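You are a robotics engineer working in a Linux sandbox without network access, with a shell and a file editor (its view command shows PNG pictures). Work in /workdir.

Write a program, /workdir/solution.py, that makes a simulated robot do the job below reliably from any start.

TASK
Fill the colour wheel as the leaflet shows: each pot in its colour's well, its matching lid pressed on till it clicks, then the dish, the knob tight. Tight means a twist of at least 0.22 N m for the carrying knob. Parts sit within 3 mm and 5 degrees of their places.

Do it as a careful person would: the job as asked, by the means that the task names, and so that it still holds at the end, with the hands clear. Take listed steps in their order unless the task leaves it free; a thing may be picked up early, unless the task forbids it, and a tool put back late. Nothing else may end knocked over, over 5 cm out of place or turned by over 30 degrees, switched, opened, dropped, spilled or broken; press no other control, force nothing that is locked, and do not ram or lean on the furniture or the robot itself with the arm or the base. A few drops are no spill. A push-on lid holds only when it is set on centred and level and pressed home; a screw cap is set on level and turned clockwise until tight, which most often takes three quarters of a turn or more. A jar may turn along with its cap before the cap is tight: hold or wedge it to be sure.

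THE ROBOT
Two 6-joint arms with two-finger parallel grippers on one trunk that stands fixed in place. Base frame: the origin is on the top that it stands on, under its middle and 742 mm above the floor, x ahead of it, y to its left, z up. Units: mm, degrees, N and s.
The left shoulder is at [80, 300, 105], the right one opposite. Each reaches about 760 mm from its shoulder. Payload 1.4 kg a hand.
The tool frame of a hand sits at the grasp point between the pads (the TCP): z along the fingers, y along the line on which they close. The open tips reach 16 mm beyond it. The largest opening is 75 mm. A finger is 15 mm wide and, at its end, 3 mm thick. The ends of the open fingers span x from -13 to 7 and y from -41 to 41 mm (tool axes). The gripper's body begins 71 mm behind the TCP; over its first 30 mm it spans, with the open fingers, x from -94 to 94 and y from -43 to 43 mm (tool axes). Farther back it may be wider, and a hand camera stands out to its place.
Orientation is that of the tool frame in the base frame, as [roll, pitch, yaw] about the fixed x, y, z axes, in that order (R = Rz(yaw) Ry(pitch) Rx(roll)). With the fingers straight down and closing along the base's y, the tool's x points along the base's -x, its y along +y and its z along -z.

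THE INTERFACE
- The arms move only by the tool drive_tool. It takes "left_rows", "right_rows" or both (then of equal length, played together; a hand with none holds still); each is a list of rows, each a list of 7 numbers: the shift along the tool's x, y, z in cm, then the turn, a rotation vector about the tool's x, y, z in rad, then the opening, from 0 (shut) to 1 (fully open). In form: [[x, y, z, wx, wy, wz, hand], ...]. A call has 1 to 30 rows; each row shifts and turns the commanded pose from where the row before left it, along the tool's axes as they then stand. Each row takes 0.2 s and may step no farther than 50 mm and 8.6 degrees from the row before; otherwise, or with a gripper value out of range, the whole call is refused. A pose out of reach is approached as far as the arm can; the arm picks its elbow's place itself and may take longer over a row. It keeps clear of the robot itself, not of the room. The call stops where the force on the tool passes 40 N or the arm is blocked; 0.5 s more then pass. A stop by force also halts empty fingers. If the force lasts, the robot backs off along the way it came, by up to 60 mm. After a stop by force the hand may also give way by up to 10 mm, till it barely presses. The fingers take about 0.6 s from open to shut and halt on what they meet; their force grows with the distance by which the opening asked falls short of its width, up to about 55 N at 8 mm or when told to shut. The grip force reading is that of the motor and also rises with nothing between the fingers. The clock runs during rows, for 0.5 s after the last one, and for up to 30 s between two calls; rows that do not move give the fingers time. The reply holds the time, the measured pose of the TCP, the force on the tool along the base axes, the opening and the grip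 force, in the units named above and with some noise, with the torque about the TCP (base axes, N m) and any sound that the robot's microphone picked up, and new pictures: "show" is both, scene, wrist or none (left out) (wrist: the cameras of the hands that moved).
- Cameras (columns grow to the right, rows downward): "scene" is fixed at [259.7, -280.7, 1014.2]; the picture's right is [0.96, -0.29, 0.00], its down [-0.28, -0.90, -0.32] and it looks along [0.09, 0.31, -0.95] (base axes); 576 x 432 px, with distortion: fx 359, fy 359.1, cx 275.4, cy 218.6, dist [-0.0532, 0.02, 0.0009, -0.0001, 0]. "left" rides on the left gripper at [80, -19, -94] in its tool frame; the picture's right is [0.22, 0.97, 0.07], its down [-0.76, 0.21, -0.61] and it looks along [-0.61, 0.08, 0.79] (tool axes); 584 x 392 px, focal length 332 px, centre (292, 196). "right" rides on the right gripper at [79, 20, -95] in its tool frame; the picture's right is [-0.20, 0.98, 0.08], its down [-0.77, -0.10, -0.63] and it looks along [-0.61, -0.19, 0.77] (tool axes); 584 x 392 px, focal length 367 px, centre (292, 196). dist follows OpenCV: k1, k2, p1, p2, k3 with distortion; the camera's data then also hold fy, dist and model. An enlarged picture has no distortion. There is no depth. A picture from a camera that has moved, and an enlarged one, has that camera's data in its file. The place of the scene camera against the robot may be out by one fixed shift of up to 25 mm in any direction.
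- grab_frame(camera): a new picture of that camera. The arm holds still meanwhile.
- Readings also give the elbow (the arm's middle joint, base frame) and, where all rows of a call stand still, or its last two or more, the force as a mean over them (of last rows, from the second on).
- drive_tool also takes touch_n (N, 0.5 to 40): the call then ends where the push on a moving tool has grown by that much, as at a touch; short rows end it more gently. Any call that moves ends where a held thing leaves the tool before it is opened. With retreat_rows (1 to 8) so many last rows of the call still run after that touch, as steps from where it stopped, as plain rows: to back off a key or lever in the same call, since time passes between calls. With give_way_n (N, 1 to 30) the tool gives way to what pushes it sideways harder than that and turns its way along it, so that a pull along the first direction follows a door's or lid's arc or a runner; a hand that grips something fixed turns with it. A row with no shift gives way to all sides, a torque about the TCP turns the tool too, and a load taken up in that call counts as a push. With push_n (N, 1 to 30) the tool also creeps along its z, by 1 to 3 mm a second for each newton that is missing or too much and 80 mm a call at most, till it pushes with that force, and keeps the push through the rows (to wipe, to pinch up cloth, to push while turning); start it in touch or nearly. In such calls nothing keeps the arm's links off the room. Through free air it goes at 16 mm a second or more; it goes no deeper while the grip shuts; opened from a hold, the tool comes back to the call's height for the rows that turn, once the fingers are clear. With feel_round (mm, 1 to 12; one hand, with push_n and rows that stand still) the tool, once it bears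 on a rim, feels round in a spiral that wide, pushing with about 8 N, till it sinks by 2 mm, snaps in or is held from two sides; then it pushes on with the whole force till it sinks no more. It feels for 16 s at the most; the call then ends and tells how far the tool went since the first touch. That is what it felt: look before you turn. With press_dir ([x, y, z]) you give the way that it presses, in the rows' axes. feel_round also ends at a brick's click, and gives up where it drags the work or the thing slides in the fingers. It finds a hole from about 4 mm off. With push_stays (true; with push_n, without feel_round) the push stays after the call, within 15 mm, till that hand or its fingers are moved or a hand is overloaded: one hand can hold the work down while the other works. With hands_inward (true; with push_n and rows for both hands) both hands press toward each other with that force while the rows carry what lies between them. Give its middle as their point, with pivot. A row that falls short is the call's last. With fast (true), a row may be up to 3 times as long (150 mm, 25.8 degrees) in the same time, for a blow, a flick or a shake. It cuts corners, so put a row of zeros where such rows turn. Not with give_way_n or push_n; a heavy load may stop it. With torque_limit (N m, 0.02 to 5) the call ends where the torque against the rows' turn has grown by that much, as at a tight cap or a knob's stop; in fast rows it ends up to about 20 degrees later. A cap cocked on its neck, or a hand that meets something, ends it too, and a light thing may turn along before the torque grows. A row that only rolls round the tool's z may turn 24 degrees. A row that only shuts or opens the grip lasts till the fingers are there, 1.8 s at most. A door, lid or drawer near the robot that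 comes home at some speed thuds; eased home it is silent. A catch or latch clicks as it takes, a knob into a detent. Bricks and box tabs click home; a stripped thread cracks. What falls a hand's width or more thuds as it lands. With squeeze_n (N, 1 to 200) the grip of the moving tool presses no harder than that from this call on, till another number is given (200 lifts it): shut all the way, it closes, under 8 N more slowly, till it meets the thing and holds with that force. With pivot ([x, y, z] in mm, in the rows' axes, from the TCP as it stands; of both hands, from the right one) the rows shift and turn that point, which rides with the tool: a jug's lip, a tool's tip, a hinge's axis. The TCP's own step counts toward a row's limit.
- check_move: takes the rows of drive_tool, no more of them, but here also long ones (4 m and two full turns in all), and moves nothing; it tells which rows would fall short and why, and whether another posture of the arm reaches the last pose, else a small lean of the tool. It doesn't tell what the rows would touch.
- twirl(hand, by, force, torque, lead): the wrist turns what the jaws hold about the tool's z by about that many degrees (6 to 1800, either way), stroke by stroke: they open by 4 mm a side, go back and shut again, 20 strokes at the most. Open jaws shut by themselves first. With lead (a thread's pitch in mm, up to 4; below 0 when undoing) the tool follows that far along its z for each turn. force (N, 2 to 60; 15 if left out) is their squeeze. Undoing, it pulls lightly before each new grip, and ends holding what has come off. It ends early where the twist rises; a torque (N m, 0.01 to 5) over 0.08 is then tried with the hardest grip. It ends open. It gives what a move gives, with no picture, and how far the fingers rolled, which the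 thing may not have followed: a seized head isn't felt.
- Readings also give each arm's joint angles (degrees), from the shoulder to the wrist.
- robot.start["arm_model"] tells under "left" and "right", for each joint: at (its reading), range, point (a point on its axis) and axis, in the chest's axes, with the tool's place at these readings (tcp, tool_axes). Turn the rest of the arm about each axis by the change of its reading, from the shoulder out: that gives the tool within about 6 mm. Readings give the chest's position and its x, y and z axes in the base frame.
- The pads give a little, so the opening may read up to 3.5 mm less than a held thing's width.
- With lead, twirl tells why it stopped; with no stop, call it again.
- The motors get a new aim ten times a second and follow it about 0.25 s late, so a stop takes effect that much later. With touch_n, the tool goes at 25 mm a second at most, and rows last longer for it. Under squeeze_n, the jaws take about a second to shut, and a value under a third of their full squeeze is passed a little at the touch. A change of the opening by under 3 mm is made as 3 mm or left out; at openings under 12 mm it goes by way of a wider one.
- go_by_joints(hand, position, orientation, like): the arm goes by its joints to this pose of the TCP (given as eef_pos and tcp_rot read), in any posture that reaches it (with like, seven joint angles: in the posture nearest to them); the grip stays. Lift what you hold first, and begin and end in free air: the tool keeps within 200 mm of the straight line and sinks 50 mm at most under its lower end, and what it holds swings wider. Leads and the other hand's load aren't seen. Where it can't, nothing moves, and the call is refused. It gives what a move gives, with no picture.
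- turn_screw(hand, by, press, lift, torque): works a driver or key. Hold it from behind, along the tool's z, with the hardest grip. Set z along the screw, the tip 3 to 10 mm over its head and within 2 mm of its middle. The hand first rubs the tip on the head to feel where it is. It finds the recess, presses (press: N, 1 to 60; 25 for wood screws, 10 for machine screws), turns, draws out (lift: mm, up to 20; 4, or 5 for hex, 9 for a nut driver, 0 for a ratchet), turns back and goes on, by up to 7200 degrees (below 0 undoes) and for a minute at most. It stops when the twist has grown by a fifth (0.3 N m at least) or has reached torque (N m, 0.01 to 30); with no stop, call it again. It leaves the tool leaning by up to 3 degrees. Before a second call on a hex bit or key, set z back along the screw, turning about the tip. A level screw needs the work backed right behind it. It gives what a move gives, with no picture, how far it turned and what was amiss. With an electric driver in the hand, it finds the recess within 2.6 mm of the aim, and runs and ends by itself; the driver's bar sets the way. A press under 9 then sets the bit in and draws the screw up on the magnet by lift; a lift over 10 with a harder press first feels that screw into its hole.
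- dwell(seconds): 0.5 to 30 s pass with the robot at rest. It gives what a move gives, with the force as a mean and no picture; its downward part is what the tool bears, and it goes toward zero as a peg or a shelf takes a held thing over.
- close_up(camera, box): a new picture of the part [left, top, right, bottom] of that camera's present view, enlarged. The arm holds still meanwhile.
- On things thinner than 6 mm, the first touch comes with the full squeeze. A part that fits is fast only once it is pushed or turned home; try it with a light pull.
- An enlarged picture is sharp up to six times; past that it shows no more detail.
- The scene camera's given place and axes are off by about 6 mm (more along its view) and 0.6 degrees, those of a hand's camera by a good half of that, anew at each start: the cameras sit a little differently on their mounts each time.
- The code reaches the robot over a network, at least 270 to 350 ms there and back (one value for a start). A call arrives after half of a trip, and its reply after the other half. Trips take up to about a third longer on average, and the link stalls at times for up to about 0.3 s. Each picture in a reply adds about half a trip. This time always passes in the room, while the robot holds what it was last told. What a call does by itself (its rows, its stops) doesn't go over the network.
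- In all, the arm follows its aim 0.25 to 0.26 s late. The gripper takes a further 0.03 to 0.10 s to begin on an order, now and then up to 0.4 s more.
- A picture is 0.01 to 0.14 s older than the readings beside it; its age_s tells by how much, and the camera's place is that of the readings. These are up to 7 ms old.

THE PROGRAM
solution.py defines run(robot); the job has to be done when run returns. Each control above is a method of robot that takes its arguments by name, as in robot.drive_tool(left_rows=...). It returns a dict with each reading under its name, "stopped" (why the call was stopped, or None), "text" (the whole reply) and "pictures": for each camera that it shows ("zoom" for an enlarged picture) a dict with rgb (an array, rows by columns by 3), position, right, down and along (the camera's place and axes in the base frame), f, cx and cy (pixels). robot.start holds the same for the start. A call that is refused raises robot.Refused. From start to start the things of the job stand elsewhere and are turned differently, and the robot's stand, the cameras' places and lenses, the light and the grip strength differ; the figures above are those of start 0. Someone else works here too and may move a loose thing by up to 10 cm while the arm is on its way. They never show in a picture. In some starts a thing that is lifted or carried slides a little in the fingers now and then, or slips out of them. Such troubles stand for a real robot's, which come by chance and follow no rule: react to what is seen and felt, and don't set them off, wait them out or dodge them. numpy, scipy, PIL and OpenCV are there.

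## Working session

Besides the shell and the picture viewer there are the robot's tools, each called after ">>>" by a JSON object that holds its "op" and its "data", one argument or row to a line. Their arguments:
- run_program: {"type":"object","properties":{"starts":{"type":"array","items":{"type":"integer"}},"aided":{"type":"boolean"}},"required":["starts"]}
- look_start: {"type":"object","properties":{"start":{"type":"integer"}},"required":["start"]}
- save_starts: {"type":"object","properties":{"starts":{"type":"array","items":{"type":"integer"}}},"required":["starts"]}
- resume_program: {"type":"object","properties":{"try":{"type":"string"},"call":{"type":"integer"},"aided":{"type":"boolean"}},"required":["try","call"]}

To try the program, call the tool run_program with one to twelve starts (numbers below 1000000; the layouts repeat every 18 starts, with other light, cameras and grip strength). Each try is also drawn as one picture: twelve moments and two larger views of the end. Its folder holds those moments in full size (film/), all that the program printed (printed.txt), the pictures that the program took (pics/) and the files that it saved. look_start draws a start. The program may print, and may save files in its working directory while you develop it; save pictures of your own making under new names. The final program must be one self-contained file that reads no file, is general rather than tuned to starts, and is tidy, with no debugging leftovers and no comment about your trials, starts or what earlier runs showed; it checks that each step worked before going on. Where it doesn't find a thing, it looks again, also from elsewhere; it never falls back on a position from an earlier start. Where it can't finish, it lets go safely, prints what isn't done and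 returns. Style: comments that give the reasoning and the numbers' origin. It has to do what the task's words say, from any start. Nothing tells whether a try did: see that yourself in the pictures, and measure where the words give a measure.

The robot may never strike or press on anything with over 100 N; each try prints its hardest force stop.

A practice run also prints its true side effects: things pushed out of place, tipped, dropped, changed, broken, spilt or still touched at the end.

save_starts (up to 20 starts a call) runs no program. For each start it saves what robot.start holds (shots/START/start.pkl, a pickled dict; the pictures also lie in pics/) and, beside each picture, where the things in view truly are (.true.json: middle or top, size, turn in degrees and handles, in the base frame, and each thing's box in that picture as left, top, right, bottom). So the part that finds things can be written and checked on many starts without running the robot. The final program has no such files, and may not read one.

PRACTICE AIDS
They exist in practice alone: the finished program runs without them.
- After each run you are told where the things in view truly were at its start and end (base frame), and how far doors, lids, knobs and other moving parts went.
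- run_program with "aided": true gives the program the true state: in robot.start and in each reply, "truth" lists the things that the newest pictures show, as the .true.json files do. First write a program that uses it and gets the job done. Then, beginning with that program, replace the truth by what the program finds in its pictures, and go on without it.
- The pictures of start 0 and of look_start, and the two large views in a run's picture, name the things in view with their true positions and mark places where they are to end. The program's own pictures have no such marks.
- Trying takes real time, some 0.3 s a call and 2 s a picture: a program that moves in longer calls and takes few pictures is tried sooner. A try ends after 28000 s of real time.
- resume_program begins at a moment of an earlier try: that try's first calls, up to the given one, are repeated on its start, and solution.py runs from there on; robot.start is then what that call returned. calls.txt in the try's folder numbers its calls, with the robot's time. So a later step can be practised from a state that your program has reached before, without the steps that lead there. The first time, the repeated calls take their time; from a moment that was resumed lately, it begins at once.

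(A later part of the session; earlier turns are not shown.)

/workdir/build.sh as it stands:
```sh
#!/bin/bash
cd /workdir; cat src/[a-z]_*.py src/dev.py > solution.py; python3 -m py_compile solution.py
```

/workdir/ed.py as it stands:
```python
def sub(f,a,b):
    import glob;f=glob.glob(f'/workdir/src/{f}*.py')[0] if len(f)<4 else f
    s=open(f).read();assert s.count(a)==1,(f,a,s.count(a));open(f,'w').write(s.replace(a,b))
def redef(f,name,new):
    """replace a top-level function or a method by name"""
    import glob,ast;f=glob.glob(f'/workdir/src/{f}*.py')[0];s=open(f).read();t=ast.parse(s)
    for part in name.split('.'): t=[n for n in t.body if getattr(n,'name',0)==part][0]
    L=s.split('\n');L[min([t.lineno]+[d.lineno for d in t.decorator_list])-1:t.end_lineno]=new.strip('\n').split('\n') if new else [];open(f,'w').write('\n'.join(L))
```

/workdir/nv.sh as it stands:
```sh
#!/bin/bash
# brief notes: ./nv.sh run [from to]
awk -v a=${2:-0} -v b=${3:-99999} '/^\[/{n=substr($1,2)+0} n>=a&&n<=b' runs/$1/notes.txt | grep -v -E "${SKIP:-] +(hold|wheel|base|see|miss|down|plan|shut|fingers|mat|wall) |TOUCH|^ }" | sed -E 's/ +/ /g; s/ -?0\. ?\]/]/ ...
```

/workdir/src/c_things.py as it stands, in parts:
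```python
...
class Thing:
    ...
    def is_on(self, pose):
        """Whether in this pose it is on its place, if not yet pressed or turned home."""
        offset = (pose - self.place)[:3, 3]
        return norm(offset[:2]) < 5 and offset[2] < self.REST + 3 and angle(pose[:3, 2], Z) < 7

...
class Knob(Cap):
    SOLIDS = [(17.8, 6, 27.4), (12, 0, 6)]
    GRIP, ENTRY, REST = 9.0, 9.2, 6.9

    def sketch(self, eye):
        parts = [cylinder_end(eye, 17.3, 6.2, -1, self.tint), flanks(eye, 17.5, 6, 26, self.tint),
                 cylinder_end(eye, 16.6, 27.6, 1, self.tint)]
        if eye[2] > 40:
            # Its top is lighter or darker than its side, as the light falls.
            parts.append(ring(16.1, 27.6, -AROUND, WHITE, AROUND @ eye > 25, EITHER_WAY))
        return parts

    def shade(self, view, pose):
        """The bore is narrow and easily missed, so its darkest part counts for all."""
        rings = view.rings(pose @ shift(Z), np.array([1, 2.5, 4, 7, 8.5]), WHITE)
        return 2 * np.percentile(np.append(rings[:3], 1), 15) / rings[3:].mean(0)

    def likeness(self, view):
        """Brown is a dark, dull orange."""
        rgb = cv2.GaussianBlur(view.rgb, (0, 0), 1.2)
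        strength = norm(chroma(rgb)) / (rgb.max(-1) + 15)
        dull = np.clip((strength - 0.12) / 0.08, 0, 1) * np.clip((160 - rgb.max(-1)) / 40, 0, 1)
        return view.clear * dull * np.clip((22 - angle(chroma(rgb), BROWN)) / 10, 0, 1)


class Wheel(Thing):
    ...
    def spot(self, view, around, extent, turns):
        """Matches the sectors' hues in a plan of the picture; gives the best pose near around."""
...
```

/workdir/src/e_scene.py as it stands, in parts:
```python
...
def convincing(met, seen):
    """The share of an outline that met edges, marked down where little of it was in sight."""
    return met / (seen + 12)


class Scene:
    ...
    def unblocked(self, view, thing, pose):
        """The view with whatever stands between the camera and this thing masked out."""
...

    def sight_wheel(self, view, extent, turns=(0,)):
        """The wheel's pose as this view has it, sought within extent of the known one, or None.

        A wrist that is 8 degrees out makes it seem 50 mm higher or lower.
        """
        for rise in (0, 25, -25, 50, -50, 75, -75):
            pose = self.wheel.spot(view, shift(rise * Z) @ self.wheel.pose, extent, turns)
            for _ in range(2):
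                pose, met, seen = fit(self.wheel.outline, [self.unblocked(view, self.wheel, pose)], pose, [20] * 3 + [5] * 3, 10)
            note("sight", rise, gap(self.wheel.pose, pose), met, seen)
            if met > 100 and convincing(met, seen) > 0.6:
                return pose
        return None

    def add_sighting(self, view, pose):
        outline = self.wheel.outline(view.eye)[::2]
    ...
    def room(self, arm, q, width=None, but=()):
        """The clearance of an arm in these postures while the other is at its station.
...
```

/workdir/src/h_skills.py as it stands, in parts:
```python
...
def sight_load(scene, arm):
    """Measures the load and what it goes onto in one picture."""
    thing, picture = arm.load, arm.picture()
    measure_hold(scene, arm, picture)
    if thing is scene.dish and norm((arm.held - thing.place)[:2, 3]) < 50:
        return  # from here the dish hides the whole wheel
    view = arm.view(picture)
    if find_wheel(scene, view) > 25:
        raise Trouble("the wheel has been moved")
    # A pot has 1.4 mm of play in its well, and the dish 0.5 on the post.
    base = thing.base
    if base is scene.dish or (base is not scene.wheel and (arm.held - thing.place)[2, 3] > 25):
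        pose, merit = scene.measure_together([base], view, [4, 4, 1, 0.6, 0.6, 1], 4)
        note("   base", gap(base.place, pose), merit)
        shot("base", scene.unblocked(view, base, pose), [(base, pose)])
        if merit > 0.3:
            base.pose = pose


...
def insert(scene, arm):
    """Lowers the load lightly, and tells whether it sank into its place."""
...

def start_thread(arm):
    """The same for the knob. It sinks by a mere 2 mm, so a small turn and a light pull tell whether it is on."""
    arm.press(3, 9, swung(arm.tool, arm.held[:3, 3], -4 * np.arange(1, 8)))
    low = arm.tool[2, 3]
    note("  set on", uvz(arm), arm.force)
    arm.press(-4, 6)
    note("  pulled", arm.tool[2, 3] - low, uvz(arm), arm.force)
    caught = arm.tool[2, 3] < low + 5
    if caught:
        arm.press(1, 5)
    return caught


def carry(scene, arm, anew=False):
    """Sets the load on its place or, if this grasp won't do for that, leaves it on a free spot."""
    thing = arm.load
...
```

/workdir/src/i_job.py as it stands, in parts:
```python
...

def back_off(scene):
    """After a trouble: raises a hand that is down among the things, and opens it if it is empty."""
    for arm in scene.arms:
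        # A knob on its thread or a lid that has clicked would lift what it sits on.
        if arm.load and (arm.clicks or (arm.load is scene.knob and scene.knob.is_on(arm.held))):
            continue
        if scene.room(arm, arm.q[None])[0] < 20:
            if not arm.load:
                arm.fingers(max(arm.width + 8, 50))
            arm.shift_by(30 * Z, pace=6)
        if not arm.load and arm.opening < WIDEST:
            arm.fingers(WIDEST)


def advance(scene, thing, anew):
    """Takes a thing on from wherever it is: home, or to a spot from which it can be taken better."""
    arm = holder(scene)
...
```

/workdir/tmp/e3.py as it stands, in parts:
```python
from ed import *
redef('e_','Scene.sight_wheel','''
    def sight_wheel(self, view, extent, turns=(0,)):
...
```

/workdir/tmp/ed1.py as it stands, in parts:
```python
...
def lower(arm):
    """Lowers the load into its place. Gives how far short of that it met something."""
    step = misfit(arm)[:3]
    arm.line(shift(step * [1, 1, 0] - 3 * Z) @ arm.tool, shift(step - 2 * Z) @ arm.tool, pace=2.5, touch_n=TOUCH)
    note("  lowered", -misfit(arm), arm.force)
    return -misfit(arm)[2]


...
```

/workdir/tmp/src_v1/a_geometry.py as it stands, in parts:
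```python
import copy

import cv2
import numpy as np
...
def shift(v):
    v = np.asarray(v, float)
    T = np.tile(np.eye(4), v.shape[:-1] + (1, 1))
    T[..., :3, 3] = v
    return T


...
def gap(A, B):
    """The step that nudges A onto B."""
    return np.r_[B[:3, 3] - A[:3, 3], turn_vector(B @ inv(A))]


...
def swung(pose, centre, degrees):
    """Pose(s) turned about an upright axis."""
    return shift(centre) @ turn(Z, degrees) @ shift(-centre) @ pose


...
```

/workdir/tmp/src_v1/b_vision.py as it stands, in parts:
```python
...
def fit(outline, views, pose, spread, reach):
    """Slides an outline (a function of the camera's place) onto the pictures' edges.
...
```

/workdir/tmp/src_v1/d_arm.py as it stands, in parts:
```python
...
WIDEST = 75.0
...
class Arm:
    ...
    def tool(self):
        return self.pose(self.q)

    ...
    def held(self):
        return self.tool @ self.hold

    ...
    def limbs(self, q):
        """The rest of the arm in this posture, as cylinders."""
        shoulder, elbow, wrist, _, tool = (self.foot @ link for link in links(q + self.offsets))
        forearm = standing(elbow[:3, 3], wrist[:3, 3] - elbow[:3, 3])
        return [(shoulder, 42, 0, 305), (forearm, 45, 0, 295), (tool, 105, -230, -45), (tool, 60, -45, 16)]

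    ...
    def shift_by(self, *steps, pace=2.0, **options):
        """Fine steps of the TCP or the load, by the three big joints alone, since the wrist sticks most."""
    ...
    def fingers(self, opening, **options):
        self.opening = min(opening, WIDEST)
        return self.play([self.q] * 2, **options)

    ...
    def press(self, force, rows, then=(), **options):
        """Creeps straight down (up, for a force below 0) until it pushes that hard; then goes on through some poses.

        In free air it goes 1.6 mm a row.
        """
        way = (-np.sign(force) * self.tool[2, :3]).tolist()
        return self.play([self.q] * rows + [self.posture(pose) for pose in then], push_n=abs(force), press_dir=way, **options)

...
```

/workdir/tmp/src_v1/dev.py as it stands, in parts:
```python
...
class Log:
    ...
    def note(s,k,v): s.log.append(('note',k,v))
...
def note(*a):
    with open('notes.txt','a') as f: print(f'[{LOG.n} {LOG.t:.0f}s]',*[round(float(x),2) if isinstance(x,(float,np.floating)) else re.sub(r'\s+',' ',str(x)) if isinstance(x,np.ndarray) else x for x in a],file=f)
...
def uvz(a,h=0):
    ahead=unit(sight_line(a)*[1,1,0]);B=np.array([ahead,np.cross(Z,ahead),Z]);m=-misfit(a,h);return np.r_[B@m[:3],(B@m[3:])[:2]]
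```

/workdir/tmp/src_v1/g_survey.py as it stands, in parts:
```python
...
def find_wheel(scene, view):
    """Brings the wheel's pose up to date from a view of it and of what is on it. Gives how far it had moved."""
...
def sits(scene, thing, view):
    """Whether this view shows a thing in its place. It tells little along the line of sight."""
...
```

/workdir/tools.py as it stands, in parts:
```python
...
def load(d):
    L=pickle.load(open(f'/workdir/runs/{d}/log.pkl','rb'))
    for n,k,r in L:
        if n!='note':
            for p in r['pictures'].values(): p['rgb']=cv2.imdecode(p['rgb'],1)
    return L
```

View /workdir/tmp/a.png

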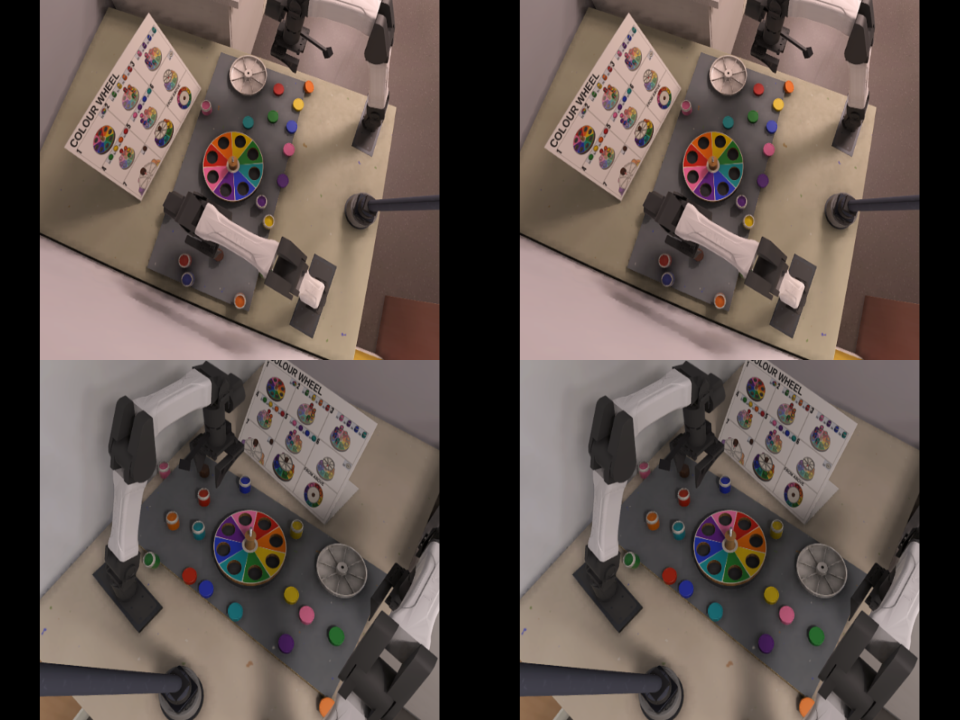

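```bash
cd /workdir && ls runs/056_start236/pics | grep png | head -8 | tr '\n' ' '; head -8 runs/056_start236/calls.txt | tr '\n' '|'; for n in 600 603 604 605 606 607 614 616; do echo; echo -n "$n "; python3 -c "
import json;d=json.load(open('runs/056_start236/pics/${n}_left.json'));print({k:d[k] for k in d if k in('position','time_s','age_s','call')})"; done; cat runs/059_start236/calls.txt
```

```text
000_left.png 000_right.png 000_scene.png 005_left.png 008_left.png 012_left.png 016_left.png 019_left.png 1 3.8 s drive_tool|2 7.6 s drive_tool|3 11.0 s drive_tool|4 12.0 s drive_tool|5 17.2 s drive_tool|6 18.2 s drive_tool|7 25.4 s drive_tool|8 28.2 s drive_tool|
600 {'position': [194.9, -80.8, 118.1], 'age_s': 0.104}

603 {'position': [310.7, 121.6, 172.8], 'age_s': 0.104}

604 {'position': [308.6, 121.2, 143.3], 'age_s': 0.11}

605 {'position': [310.9, 119.6, 138.2], 'age_s': 0.109}

606 {'position': [311.2, 118.6, 137.1], 'age_s': 0.11}

607 {'position': [311.7, 118.1, 127.0], 'age_s': 0.096}

614 {'position': [312.7, 118.6, 165.3], 'age_s': 0.119}

616 {'position': [159.2, 40.3, 291.7], 'age_s': 0.093}
1 3.8 s drive_tool
2 7.6 s drive_tool
3 11.0 s drive_tool
4 12.0 s drive_tool
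5 17.2 s drive_tool
6 18.2 s drive_tool
7 25.4 s drive_tool
8 28.2 s drive_tool
9 29.2 s drive_tool
10 36.4 s drive_tool
11 39.8 s drive_tool
12 40.8 s drive_tool
13 44.2 s drive_tool
14 45.2 s drive_tool
15 52.4 s drive_tool
16 57.8 s drive_tool
17 58.8 s drive_tool
18 66.0 s drive_tool
19 70.2 s drive_tool
20 71.2 s drive_tool
21 74.0 s drive_tool
22 75.0 s drive_tool
23 78.9 s drive_tool
24 79.9 s drive_tool
25 82.5 s drive_tool
26 83.5 s drive_tool
27 87.2 s drive_tool
28 88.2 s drive_tool
29 93.6 s drive_tool
30 94.6 s drive_tool
31 98.9 s drive_tool
32 99.9 s drive_tool
33 105.1 s drive_tool
34 108.5 s drive_tool
35 109.5 s drive_tool
36 116.0 s drive_tool
37 117.0 s drive_tool
38 120.9 s drive_tool
39 121.9 s drive_tool
40 129.2 s drive_tool
41 131.8 s drive_tool
42 132.8 s drive_tool
43 136.7 s drive_tool
44 137.7 s drive_tool
45 141.4 s drive_tool
46 142.4 s drive_tool
47 149.8 s drive_tool
48 152.7 s drive_tool
49 153.7 s drive_tool
50 160.8 s drive_tool
51 163.4 s drive_tool
52 164.4 s drive_tool
53 170.9 s drive_tool
54 171.9 s drive_tool
55 175.5 s drive_tool
56 176.5 s drive_tool
57 179.9 s drive_tool
58 180.9 s drive_tool
59 184.6 s drive_tool
60 185.6 s drive_tool
61 192.6 s drive_tool
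62 195.0 s drive_tool
63 196.0 s drive_tool
64 202.2 s drive_tool
65 236.7 s drive_tool
66 237.8 s drive_tool
67 240.3 s drive_tool
68 242.3 s drive_tool
69 243.5 s drive_tool
70 245.4 s drive_tool
71 247.4 s drive_tool
72 248.4 s drive_tool
73 253.3 s drive_tool
74 254.3 s drive_tool
75 256.1 s drive_tool
76 258.2 s drive_tool
77 260.4 s drive_tool
78 262.1 s drive_tool
79 265.3 s drive_tool
80 267.4 s drive_tool
81 269.5 s drive_tool
82 271.1 s drive_tool
83 272.1 s drive_tool
84 278.4 s drive_tool
85 283.1 s drive_tool
86 284.1 s drive_tool
87 286.9 s drive_tool
88 288.9 s drive_tool
89 290.1 s drive_tool
90 291.3 s drive_tool
91 292.5 s drive_tool
92 293.7 s drive_tool
93 295.6 s drive_tool
94 297.6 s drive_tool
95 298.6 s drive_tool
96 305.9 s drive_tool
97 306.9 s drive_tool
98 308.9 s drive_tool
99 310.6 s drive_tool
100 312.4 s drive_tool
101 313.9 s drive_tool
102 317.4 s drive_tool
103 319.4 s drive_tool
104 321.4 s drive_tool
105 323.2 s drive_tool
106 324.2 s drive_tool
107 332.0 s drive_tool
108 333.0 s drive_tool
109 335.6 s drive_tool
110 337.8 s drive_tool
111 339.2 s drive_tool
112 340.4 s drive_tool
113 341.8 s drive_tool
114 343.8 s drive_tool
115 344.8 s drive_tool
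116 352.8 s drive_tool
117 355.5 s drive_tool
118 356.5 s drive_tool
119 358.6 s drive_tool
120 360.1 s drive_tool
121 363.8 s drive_tool
122 365.4 s drive_tool
123 367.6 s drive_tool
124 369.0 s drive_tool
125 370.0 s drive_tool
126 375.7 s drive_tool
127 376.7 s drive_tool
128 379.2 s drive_tool
129 381.2 s drive_tool
130 382.4 s drive_tool
131 384.3 s drive_tool
132 386.1 s drive_tool
133 387.1 s drive_tool
134 393.3 s drive_tool
135 394.3 s drive_tool
136 396.5 s drive_tool
137 398.6 s drive_tool
138 400.1 s drive_tool
139 403.6 s drive_tool
140 405.2 s drive_tool
141 407.0 s drive_tool
142 408.6 s drive_tool
143 409.6 s drive_tool
144 414.5 s drive_tool
145 415.4 s drive_tool
146 418.1 s drive_tool
147 420.2 s drive_tool
148 421.4 s drive_tool
149 422.6 s drive_tool
150 423.8 s drive_tool
151 425.2 s drive_tool
152 427.0 s drive_tool
153 428.0 s drive_tool
154 432.8 s drive_tool
155 433.8 s drive_tool
156 435.9 s drive_tool
157 438.2 s drive_tool
158 439.7 s drive_tool
159 441.2 s drive_tool
160 444.4 s drive_tool
161 446.7 s drive_tool
162 448.8 s drive_tool
163 450.7 s drive_tool
164 454.4 s drive_tool
165 456.7 s drive_tool
166 458.4 s drive_tool
167 460.5 s drive_tool
168 462.1 s drive_tool
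169 463.8 s drive_tool
170 467.1 s drive_tool
171 469.1 s drive_tool
172 470.7 s drive_tool
173 472.7 s drive_tool
174 474.1 s drive_tool
175 475.1 s drive_tool
176 482.8 s drive_tool
177 484.0 s drive_tool
178 485.0 s drive_tool
179 487.5 s drive_tool
180 489.5 s drive_tool
181 490.9 s drive_tool
182 492.9 s drive_tool
183 493.9 s drive_tool
184 498.6 s drive_tool
185 499.6 s drive_tool
186 501.8 s drive_tool
187 503.9 s drive_tool
188 505.6 s drive_tool
189 507.3 s drive_tool
190 510.8 s drive_tool
191 512.9 s drive_tool
192 514.8 s drive_tool
193 516.6 s drive_tool
194 518.2 s drive_tool
195 521.7 s drive_tool
196 523.6 s drive_tool
197 526.6 s drive_tool
198 528.6 s drive_tool
199 530.0 s drive_tool
200 531.0 s drive_tool
201 537.3 s drive_tool
202 538.3 s drive_tool
203 540.6 s drive_tool
204 542.8 s drive_tool
205 544.7 s drive_tool
206 546.8 s drive_tool
207 547.8 s drive_tool
208 552.6 s drive_tool
209 553.6 s drive_tool
210 555.7 s drive_tool
211 557.8 s drive_tool
212 561.3 s drive_tool
213 563.2 s drive_tool
214 566.2 s drive_tool
215 568.2 s drive_tool
216 569.6 s drive_tool
217 570.6 s drive_tool
218 574.7 s drive_tool
219 575.7 s drive_tool
220 578.1 s drive_tool
221 580.3 s drive_tool
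222 581.7 s drive_tool
223 582.9 s drive_tool
224 584.1 s drive_tool
225 585.3 s drive_tool
226 587.2 s drive_tool
227 589.2 s drive_tool
228 590.2 s drive_tool
229 593.7 s drive_tool
230 594.7 s drive_tool
231 596.7 s drive_tool
232 598.8 s drive_tool
233 600.5 s drive_tool
234 602.1 s drive_tool
235 605.6 s drive_tool
236 608.5 s drive_tool
237 610.5 s drive_tool
238 611.9 s drive_tool
239 612.9 s drive_tool
240 619.8 s drive_tool
241 620.8 s drive_tool
242 628.9 s drive_tool
243 630.3 s drive_tool
244 635.4 s drive_tool
245 636.4 s drive_tool
246 639.0 s drive_tool
247 641.0 s drive_tool
248 642.3 s drive_tool
249 643.5 s drive_tool
250 644.9 s drive_tool
251 646.8 s drive_tool
252 648.8 s drive_tool
253 649.8 s drive_tool
254 656.5 s drive_tool
255 657.5 s drive_tool
256 659.6 s drive_tool
257 661.7 s drive_tool
258 663.6 s drive_tool
259 665.1 s drive_tool
260 668.3 s drive_tool
261 670.4 s drive_tool
262 672.2 s drive_tool
263 674.4 s drive_tool
264 675.8 s drive_tool
265 677.6 s drive_tool
266 679.0 s drive_tool
267 680.0 s drive_tool
268 683.9 s drive_tool
269 684.9 s drive_tool
270 687.1 s drive_tool
271 689.1 s drive_tool
272 690.5 s drive_tool
273 691.9 s drive_tool
274 693.1 s drive_tool
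275 694.3 s drive_tool
276 696.2 s drive_tool
277 698.2 s drive_tool
278 699.2 s drive_tool
279 703.5 s drive_tool
280 704.5 s drive_tool
281 706.6 s drive_tool
282 708.9 s drive_tool
283 710.5 s drive_tool
284 713.6 s drive_tool
285 715.7 s drive_tool
286 717.9 s drive_tool
287 719.3 s drive_tool
288 721.3 s drive_tool
289 722.7 s drive_tool
290 723.7 s drive_tool
291 729.2 s drive_tool
292 730.2 s drive_tool
293 732.9 s drive_tool
294 734.9 s drive_tool
295 736.8 s drive_tool
296 738.8 s drive_tool
297 739.8 s drive_tool
298 742.3 s drive_tool
299 743.9 s drive_tool
300 749.5 s drive_tool
301 750.5 s drive_tool
302 752.8 s drive_tool
303 753.8 s drive_tool
304 758.8 s drive_tool
305 759.8 s drive_tool
306 768.3 s drive_tool
307 769.3 s drive_tool
308 773.6 s drive_tool
309 775.6 s drive_tool
310 776.8 s drive_tool
311 778.6 s drive_tool
312 780.7 s drive_tool
313 781.7 s drive_tool
314 787.8 s drive_tool
315 789.8 s drive_tool
316 792.6 s drive_tool
317 795.2 s drive_tool
318 797.0 s drive_tool
319 798.0 s drive_tool
320 799.8 s drive_tool
321 802.0 s drive_tool
322 803.0 s drive_tool
323 805.5 s drive_tool
324 807.5 s drive_tool
325 808.7 s drive_tool
326 810.1 s drive_tool
327 812.0 s drive_tool
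328 813.0 s drive_tool
329 817.6 s drive_tool
330 818.5 s drive_tool
331 820.9 s drive_tool
332 823.0 s drive_tool
333 824.8 s drive_tool
334 826.3 s drive_tool
335 829.2 s drive_tool
336 831.4 s drive_tool
337 833.5 s drive_tool
338 835.3 s drive_tool
339 836.8 s drive_tool
340 839.9 s drive_tool
341 842.0 s drive_tool
342 844.4 s drive_tool
343 846.1 s drive_tool
344 849.3 s drive_tool
345 851.4 s drive_tool
346 853.6 s drive_tool
347 854.8 s drive_tool
348 856.8 s drive_tool
349 858.2 s drive_tool
350 859.2 s drive_tool
351 865.9 s drive_tool
352 872.4 s drive_tool
353 873.4 s drive_tool
354 876.0 s drive_tool
355 878.1 s drive_tool
356 880.1 s drive_tool
357 882.1 s drive_tool
358 883.0 s drive_tool
359 887.6 s drive_tool
360 888.6 s drive_tool
361 891.1 s drive_tool
362 893.1 s drive_tool
363 895.0 s drive_tool
364 896.8 s drive_tool
365 899.9 s drive_tool
366 902.0 s drive_tool
367 903.9 s drive_tool
368 906.0 s drive_tool
369 907.6 s drive_tool
370 909.8 s drive_tool
371 911.2 s drive_tool
372 912.2 s drive_tool
373 921.7 s drive_tool
374 923.9 s drive_tool
375 924.9 s drive_tool
376 928.8 s drive_tool
377 930.8 s drive_tool
378 932.1 s drive_tool
379 933.3 s drive_tool
380 934.5 s drive_tool
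381 935.7 s drive_tool
382 937.6 s drive_tool
383 939.6 s drive_tool
384 940.6 s drive_tool
385 947.1 s drive_tool
386 948.1 s drive_tool
387 950.5 s drive_tool
388 952.6 s drive_tool
389 955.8 s drive_tool
390 957.9 s drive_tool
391 959.7 s drive_tool
392 961.5 s drive_tool
393 963.2 s drive_tool
394 965.0 s drive_tool
395 967.2 s drive_tool
396 968.6 s drive_tool
397 970.6 s drive_tool
398 972.0 s drive_tool
399 973.0 s drive_tool
400 979.1 s drive_tool
401 984.1 s drive_tool
402 985.1 s drive_tool
403 987.4 s drive_tool
404 989.4 s drive_tool
405 990.8 s drive_tool
406 992.0 s drive_tool
407 993.9 s drive_tool
408 995.9 s drive_tool
409 996.9 s drive_tool
410 1004.8 s drive_tool
411 1005.8 s drive_tool
412 1008.4 s drive_tool
413 1010.1 s drive_tool
414 1013.6 s drive_tool
415 1015.8 s drive_tool
416 1017.3 s drive_tool
417 1019.6 s drive_tool
418 1021.7 s drive_tool
419 1023.5 s drive_tool
420 1026.8 s drive_tool
421 1028.9 s drive_tool
422 1031.3 s drive_tool
423 1033.2 s drive_tool
424 1035.1 s drive_tool
425 1037.8 s drive_tool
426 1039.9 s drive_tool
427 1041.5 s drive_tool
428 1043.8 s drive_tool
429 1045.7 s drive_tool
430 1048.8 s drive_tool
431 1050.9 s drive_tool
432 1053.1 s drive_tool
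433 1054.5 s drive_tool
434 1056.5 s drive_tool
435 1057.9 s drive_tool
436 1058.9 s drive_tool
437 1066.3 s drive_tool
438 1071.6 s drive_tool
439 1072.6 s drive_tool
440 1076.2 s drive_tool
441 1077.2 s drive_tool
442 1080.1 s drive_tool
443 1082.1 s drive_tool
444 1083.5 s drive_tool
445 1084.9 s drive_tool
446 1086.9 s drive_tool
447 1087.9 s drive_tool
448 1093.2 s drive_tool
449 1094.2 s drive_tool
450 1096.5 s drive_tool
451 1098.3 s drive_tool
452 1100.0 s drive_tool
453 1102.0 s drive_tool
454 1104.9 s drive_tool
455 1107.1 s drive_tool
456 1108.9 s drive_tool
457 1110.7 s drive_tool
458 1112.5 s drive_tool
459 1114.3 s drive_tool
460 1116.1 s drive_tool
461 1117.9 s drive_tool
462 1120.1 s drive_tool
463 1121.1 s drive_tool
464 1123.3 s drive_tool
465 1125.1 s drive_tool
466 1126.9 s drive_tool
467 1128.7 s drive_tool
468 1130.5 s drive_tool
469 1132.2 s drive_tool
470 1134.0 s drive_tool
471 1136.2 s drive_tool
472 1137.2 s drive_tool
473 1139.8 s drive_tool
474 1142.9 s drive_tool
475 1143.9 s drive_tool
476 1146.3 s drive_tool
477 1148.3 s drive_tool
478 1151.8 s drive_tool
479 1153.9 s drive_tool
480 1155.7 s drive_tool
481 1157.6 s drive_tool
482 1161.1 s drive_tool
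483 1163.2 s drive_tool
484 1165.0 s drive_tool
485 1166.8 s drive_tool
486 1168.6 s drive_tool
487 1170.4 s drive_tool
488 1172.2 s drive_tool
489 1174.0 s drive_tool
490 1176.2 s drive_tool
491 1177.2 s drive_tool
492 1179.3 s drive_tool
493 1181.2 s drive_tool
494 1182.9 s drive_tool
495 1184.7 s drive_tool
496 1186.5 s drive_tool
497 1188.3 s drive_tool
498 1190.1 s drive_tool
499 1192.3 s drive_tool
500 1193.3 s drive_tool
501 1195.8 s drive_tool
502 1200.8 s drive_tool
503 1202.8 s drive_tool
504 1205.8 s drive_tool
505 1207.6 s drive_tool
506 1209.0 s drive_tool
507 1210.8 s drive_tool
508 1212.2 s drive_tool
509 1214.8 s drive_tool
510 1215.8 s drive_tool
511 1218.4 s drive_tool
512 1220.3 s drive_tool
513 1221.5 s drive_tool
514 1222.7 s drive_tool
515 1223.9 s drive_tool
516 1225.8 s drive_tool
517 1227.9 s drive_tool
518 1228.9 s drive_tool
519 1233.0 s drive_tool
520 1234.0 s drive_tool
521 1236.3 s drive_tool
522 1238.5 s drive_tool
523 1241.8 s drive_tool
524 1244.0 s drive_tool
525 1245.9 s drive_tool
526 1249.4 s drive_tool
527 1251.6 s drive_tool
528 1253.3 s drive_tool
529 1255.4 s drive_tool
530 1258.9 s drive_tool
531 1261.1 s drive_tool
532 1263.2 s drive_tool
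533 1266.9 s drive_tool
534 1269.0 s drive_tool
535 1271.2 s drive_tool
536 1272.6 s drive_tool
537 1274.6 s drive_tool
538 1276.0 s drive_tool
539 1277.0 s drive_tool
540 1282.9 s drive_tool
541 1283.9 s drive_tool
542 1286.8 s drive_tool
543 1288.8 s drive_tool
544 1290.2 s drive_tool
545 1292.2 s drive_tool
546 1293.2 s drive_tool
547 1300.5 s drive_tool
548 1302.3 s drive_tool
549 1303.3 s drive_tool
550 1306.0 s drive_tool
551 1308.2 s drive_tool
552 1309.7 s drive_tool
553 1312.8 s drive_tool
554 1315.0 s drive_tool
555 1316.8 s drive_tool
556 1319.0 s drive_tool
557 1320.4 s drive_tool
558 1322.3 s drive_tool
559 1323.7 s drive_tool
560 1324.7 s drive_tool
561 1328.2 s drive_tool
562 1329.2 s drive_tool
563 1334.8 s drive_tool
564 1339.9 s drive_tool
565 1340.9 s drive_tool
566 1346.2 s drive_tool
567 1347.2 s drive_tool
568 1349.3 s drive_tool
569 1351.4 s drive_tool
570 1352.6 s drive_tool
571 1353.8 s drive_tool
572 1355.2 s drive_tool
573 1357.2 s drive_tool
574 1358.2 s drive_tool
575 1363.3 s drive_tool
576 1364.2 s drive_tool
577 1369.2 s drive_tool
578 1374.3 s drive_tool
579 1376.3 s drive_tool
580 1378.2 s drive_tool
581 1379.8 s drive_tool
582 1381.4 s drive_tool
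583 1386.6 s drive_tool
584 1388.5 s drive_tool
585 1390.1 s drive_tool
586 1391.9 s drive_tool
587 1393.7 s drive_tool
588 1394.7 s drive_tool
589 1396.3 s drive_tool
590 1397.3 s drive_tool
591 1404.2 s drive_tool
592 1405.2 s drive_tool
593 1412.8 s drive_tool
594 1413.8 s drive_tool
595 1418.5 s drive_tool
596 1419.5 s drive_tool
597 1421.6 s drive_tool
598 1423.5 s drive_tool
599 1424.9 s drive_tool
600 1426.8 s drive_tool
601 1428.6 s drive_tool
602 1429.6 s drive_tool
603 1434.1 s drive_tool
604 1435.1 s drive_tool
605 1437.6 s drive_tool
606 1439.2 s drive_tool
607 1440.9 s drive_tool
608 1442.9 s drive_tool
609 1443.3 s grab_frame
610 1445.5 s drive_tool
611 1447.8 s drive_tool
612 1450.0 s drive_tool
```

>>> {"op": "resume_program", "data": {
  "try": "056_start236",
  "call": 609
}}

```text
start 236: the program ran to its end; ended at 1454 s after 4 calls; force stops 0; side effects: cw knob is still touched; picture: runs/060_start236/film.png
truly, at the start (base frame, mm): red paint pot middle [329.0, -125.0, 24.0], turned 126.0 degrees; orange paint pot middle [200.0, 229.0, 24.0], turned 165.0 degrees; yellow paint pot middle [232.0, 375.0, 24.0], turned 127.0 degrees; green paint pot middle [247.0, 289.0, 24.0], turned 129.0 degrees; teal paint pot middle [333.0, 168.0, 24.0], turned 124.0 degrees; blue paint pot middle [425.0, 349.0, 24.0], turned 99.0 degrees; purple paint pot middle [318.0, 372.0, 24.0], turned 26.0 degrees; pink paint pot middle [498.0, 228.0, 24.0], turned 80.0 degrees; mixing dish middle [395.0, -319.0, 18.0], turned -166.0 degrees; red pot lid middle [248.0, -287.0, 12.0], turned -42.0 degrees; orange pot lid middle [493.0, -120.0, 12.0], turned 112.0 degrees; yellow pot lid middle [180.0, 1.0, 12.0], turned -178.0 degrees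; green pot lid middle [189.0, -92.0, 12.0], turned 14.0 degrees; teal pot lid middle [138.0, -225.0, 7.0], turned 84.0 degrees; blue pot lid middle [238.0, -367.0, 12.0], turned -35.0 degrees; purple pot lid middle [159.0, 114.0, 6.0], turned -65.0 degrees
truly, at the end (base frame, mm): orange paint pot middle [404.0, -40.0, 39.0], turned 124.0 degrees; yellow paint pot middle [348.0, -60.0, 39.0], turned -5.0 degrees; green paint pot middle [294.0, -33.0, 39.0], turned 59.0 degrees; teal paint pot middle [275.0, 23.0, 39.0], turned 64.0 degrees; blue paint pot middle [302.0, 77.0, 39.0], turned 48.0 degrees; mixing dish middle [353.0, 17.0, 83.0], turned -139.0 degrees; red pot lid middle [431.0, 12.0, 57.0], turned 28.0 degrees; orange pot lid middle [404.0, -40.0, 57.0], turned 173.0 degrees; yellow pot lid middle [348.0, -60.0, 57.0], turned -108.0 degrees; green pot lid middle [294.0, -33.0, 57.0], turned 73.0 degrees; teal pot lid middle [275.0, 23.0, 57.0], turned 177.0 degrees; blue pot lid middle [302.0, 77.0, 57.0], turned 68.0 degrees; purple pot lid middle [358.0, 96.0, 57.0], turned -92.0 degrees; pink pot lid middle [412.0, 69.0, 57.0], turned 49.0 degrees; carrying knob middle [352.0, 12.0, 142.0], turned 152.0 degrees; wheel base middle [353.0, 18.0, 55.0], turned -94.0 degrees
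True []
force [-0.8  1.7  6.6]
pulled 4.699999999999903 [-2.   3.1 -2.5]
pulled 16.5 [-2.4  2.5 -2.1]
pulled 26.199999999999932 [-3.2  3.1 -2.5]
```

```bash
cd /workdir && cat > tmp/e1.py <<'E'
import sys;sys.path.insert(0,'/workdir')
from ed import *
redef('h_','start_thread','''
def start_thread(arm):
    """The same for the knob. It sinks by a mere 2 mm, so a small turn and a light pull tell whether it is on."""
    arm.press(3, 9, swung(arm.tool, arm.held[:3, 3], -4 * np.arange(1, 8)))
    low = arm.tool[2, 3]
    note("  set on", uvz(arm), arm.force)
    # The arm itself gives by up to 4 mm. A free knob rises by 10 with each pull, once the push is taken off.
    for _ in range(2):
        arm.press(-4, 6)
        note("  pulled", arm.tool[2, 3] - low, uvz(arm), arm.force)
        if arm.tool[2, 3] > low + 7:
            return False
    arm.press(1, 5)
    return True
''')
sub('c_','''    GRIP, ENTRY, REST = 9.0, 9.2, 6.9
''','''    GRIP, ENTRY, REST = 9.0, 9.2, 6.9
    BIAS = -1.8
''')
redef('i_','back_off','''
def back_off(scene):
    """After a trouble: raises a hand that is down among the things, and opens it if it is empty."""
    for arm in scene.arms:
        # A knob on its thread or a lid that has clicked would lift what it sits on.
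        if arm.load and (arm.clicks or (arm.load is scene.knob and scene.knob.is_on(arm.held))):
            continue
        with suppress(Trouble):  # the next way is planned from wherever it gets to
            if scene.room(arm, arm.q[None])[0] < 20:
                if not arm.load:
                    arm.fingers(max(arm.width + 8, 50))
                arm.shift_by(30 * Z, pace=6)
        with suppress(Trouble):
            if not arm.load and arm.opening < WIDEST:
                arm.fingers(WIDEST)
''')
sub('a_','import copy\n','import copy\nfrom contextlib import suppress\n')
sub('d_','(shoulder, 42, 0, 305)','(shoulder, 48, 0, 305)')
sub('h_','''    try:
        find_wheel(scene, view)
        if sits(scene, thing, view):
            return
    except Trouble:
        pass  # other views follow
''','''    with suppress(Trouble):  # other views follow
        find_wheel(scene, view)
        if sits(scene, thing, view):
            return
''')
redef('e_','Scene.sight_wheel','''
    def sight_wheel(self, view, extent, turns=(0,)):
        """The wheel's pose as this view has it, sought within extent of the known one, or None.

        A wrist that is 8 degrees out makes it seem 50 mm higher or lower.
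        """
        for rise in (rise for rise in (0, 25, -25, 50, -50, 75, -75) if abs(rise) < extent):
            pose = self.wheel.spot(view, shift(rise * Z) @ self.wheel.pose, extent, turns)
            for _ in range(2):
                pose, met, seen = fit(self.wheel.outline, [self.unblocked(view, self.wheel, pose)], pose, [20] * 3 + [5] * 3, 10)
            note("sight", rise, gap(self.wheel.pose, pose), met, seen) if extent > 20 else None
            if met > 100 and convincing(met, seen) > 0.6:
                return pose
        return None
''')
E
python3 tmp/e1.py && ./build.sh; ./nv.sh 057_start237 280 312 | cut -c1-200; SKIP=XXX ./nv.sh 057_start237 280 305 | grep -E "see pink|TOUCH"
```

```text
[280 855s] peck [ 0.5 -0.2 0.5 -0.3 1.6] seen 1.12 [-1.2 0.6 5.2]
[284 861s] check purple pot [ 0. -0.2 -2.4 0.6 1.8] 0.56 1.11
[287 874s] take pink pot right [23. 53. 59. 16. 6. 15.] pitch 48.73 lean 12.0 tilt 0.26
[289 878s] TROUBLE the fingers met something on the way down to the pink pot
[294 895s] take pink pot right [19. 56. 54. 21. 16. 9.] pitch 50.86 lean 0.0 tilt 0.87
[296 908s] TROUBLE the fingers met something on the way down to the pink pot
[302 935s] take pink pot left [-31. 57. 52. 9. 9. 34.] pitch 44.66 lean 24.0 tilt 0.26
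[311 957s] put pink pot final [ -9. 15. 117. -11. -24. 10.]
[287 874s] see pink pot 0.9 [-2.9 5. 2.3] at [ 162.6 -152.7 1.8] tilt 0.26
[294 895s] see pink pot 0.94 [ 0.4 -2.8 -0.2] at [ 163.1 -155.5 1.6] tilt 0.87
[302 935s] see pink pot 0.84 [ 9.2 6.1 -5.4] at [ 172.3 -149.5 -3.7] tilt 0.26
```

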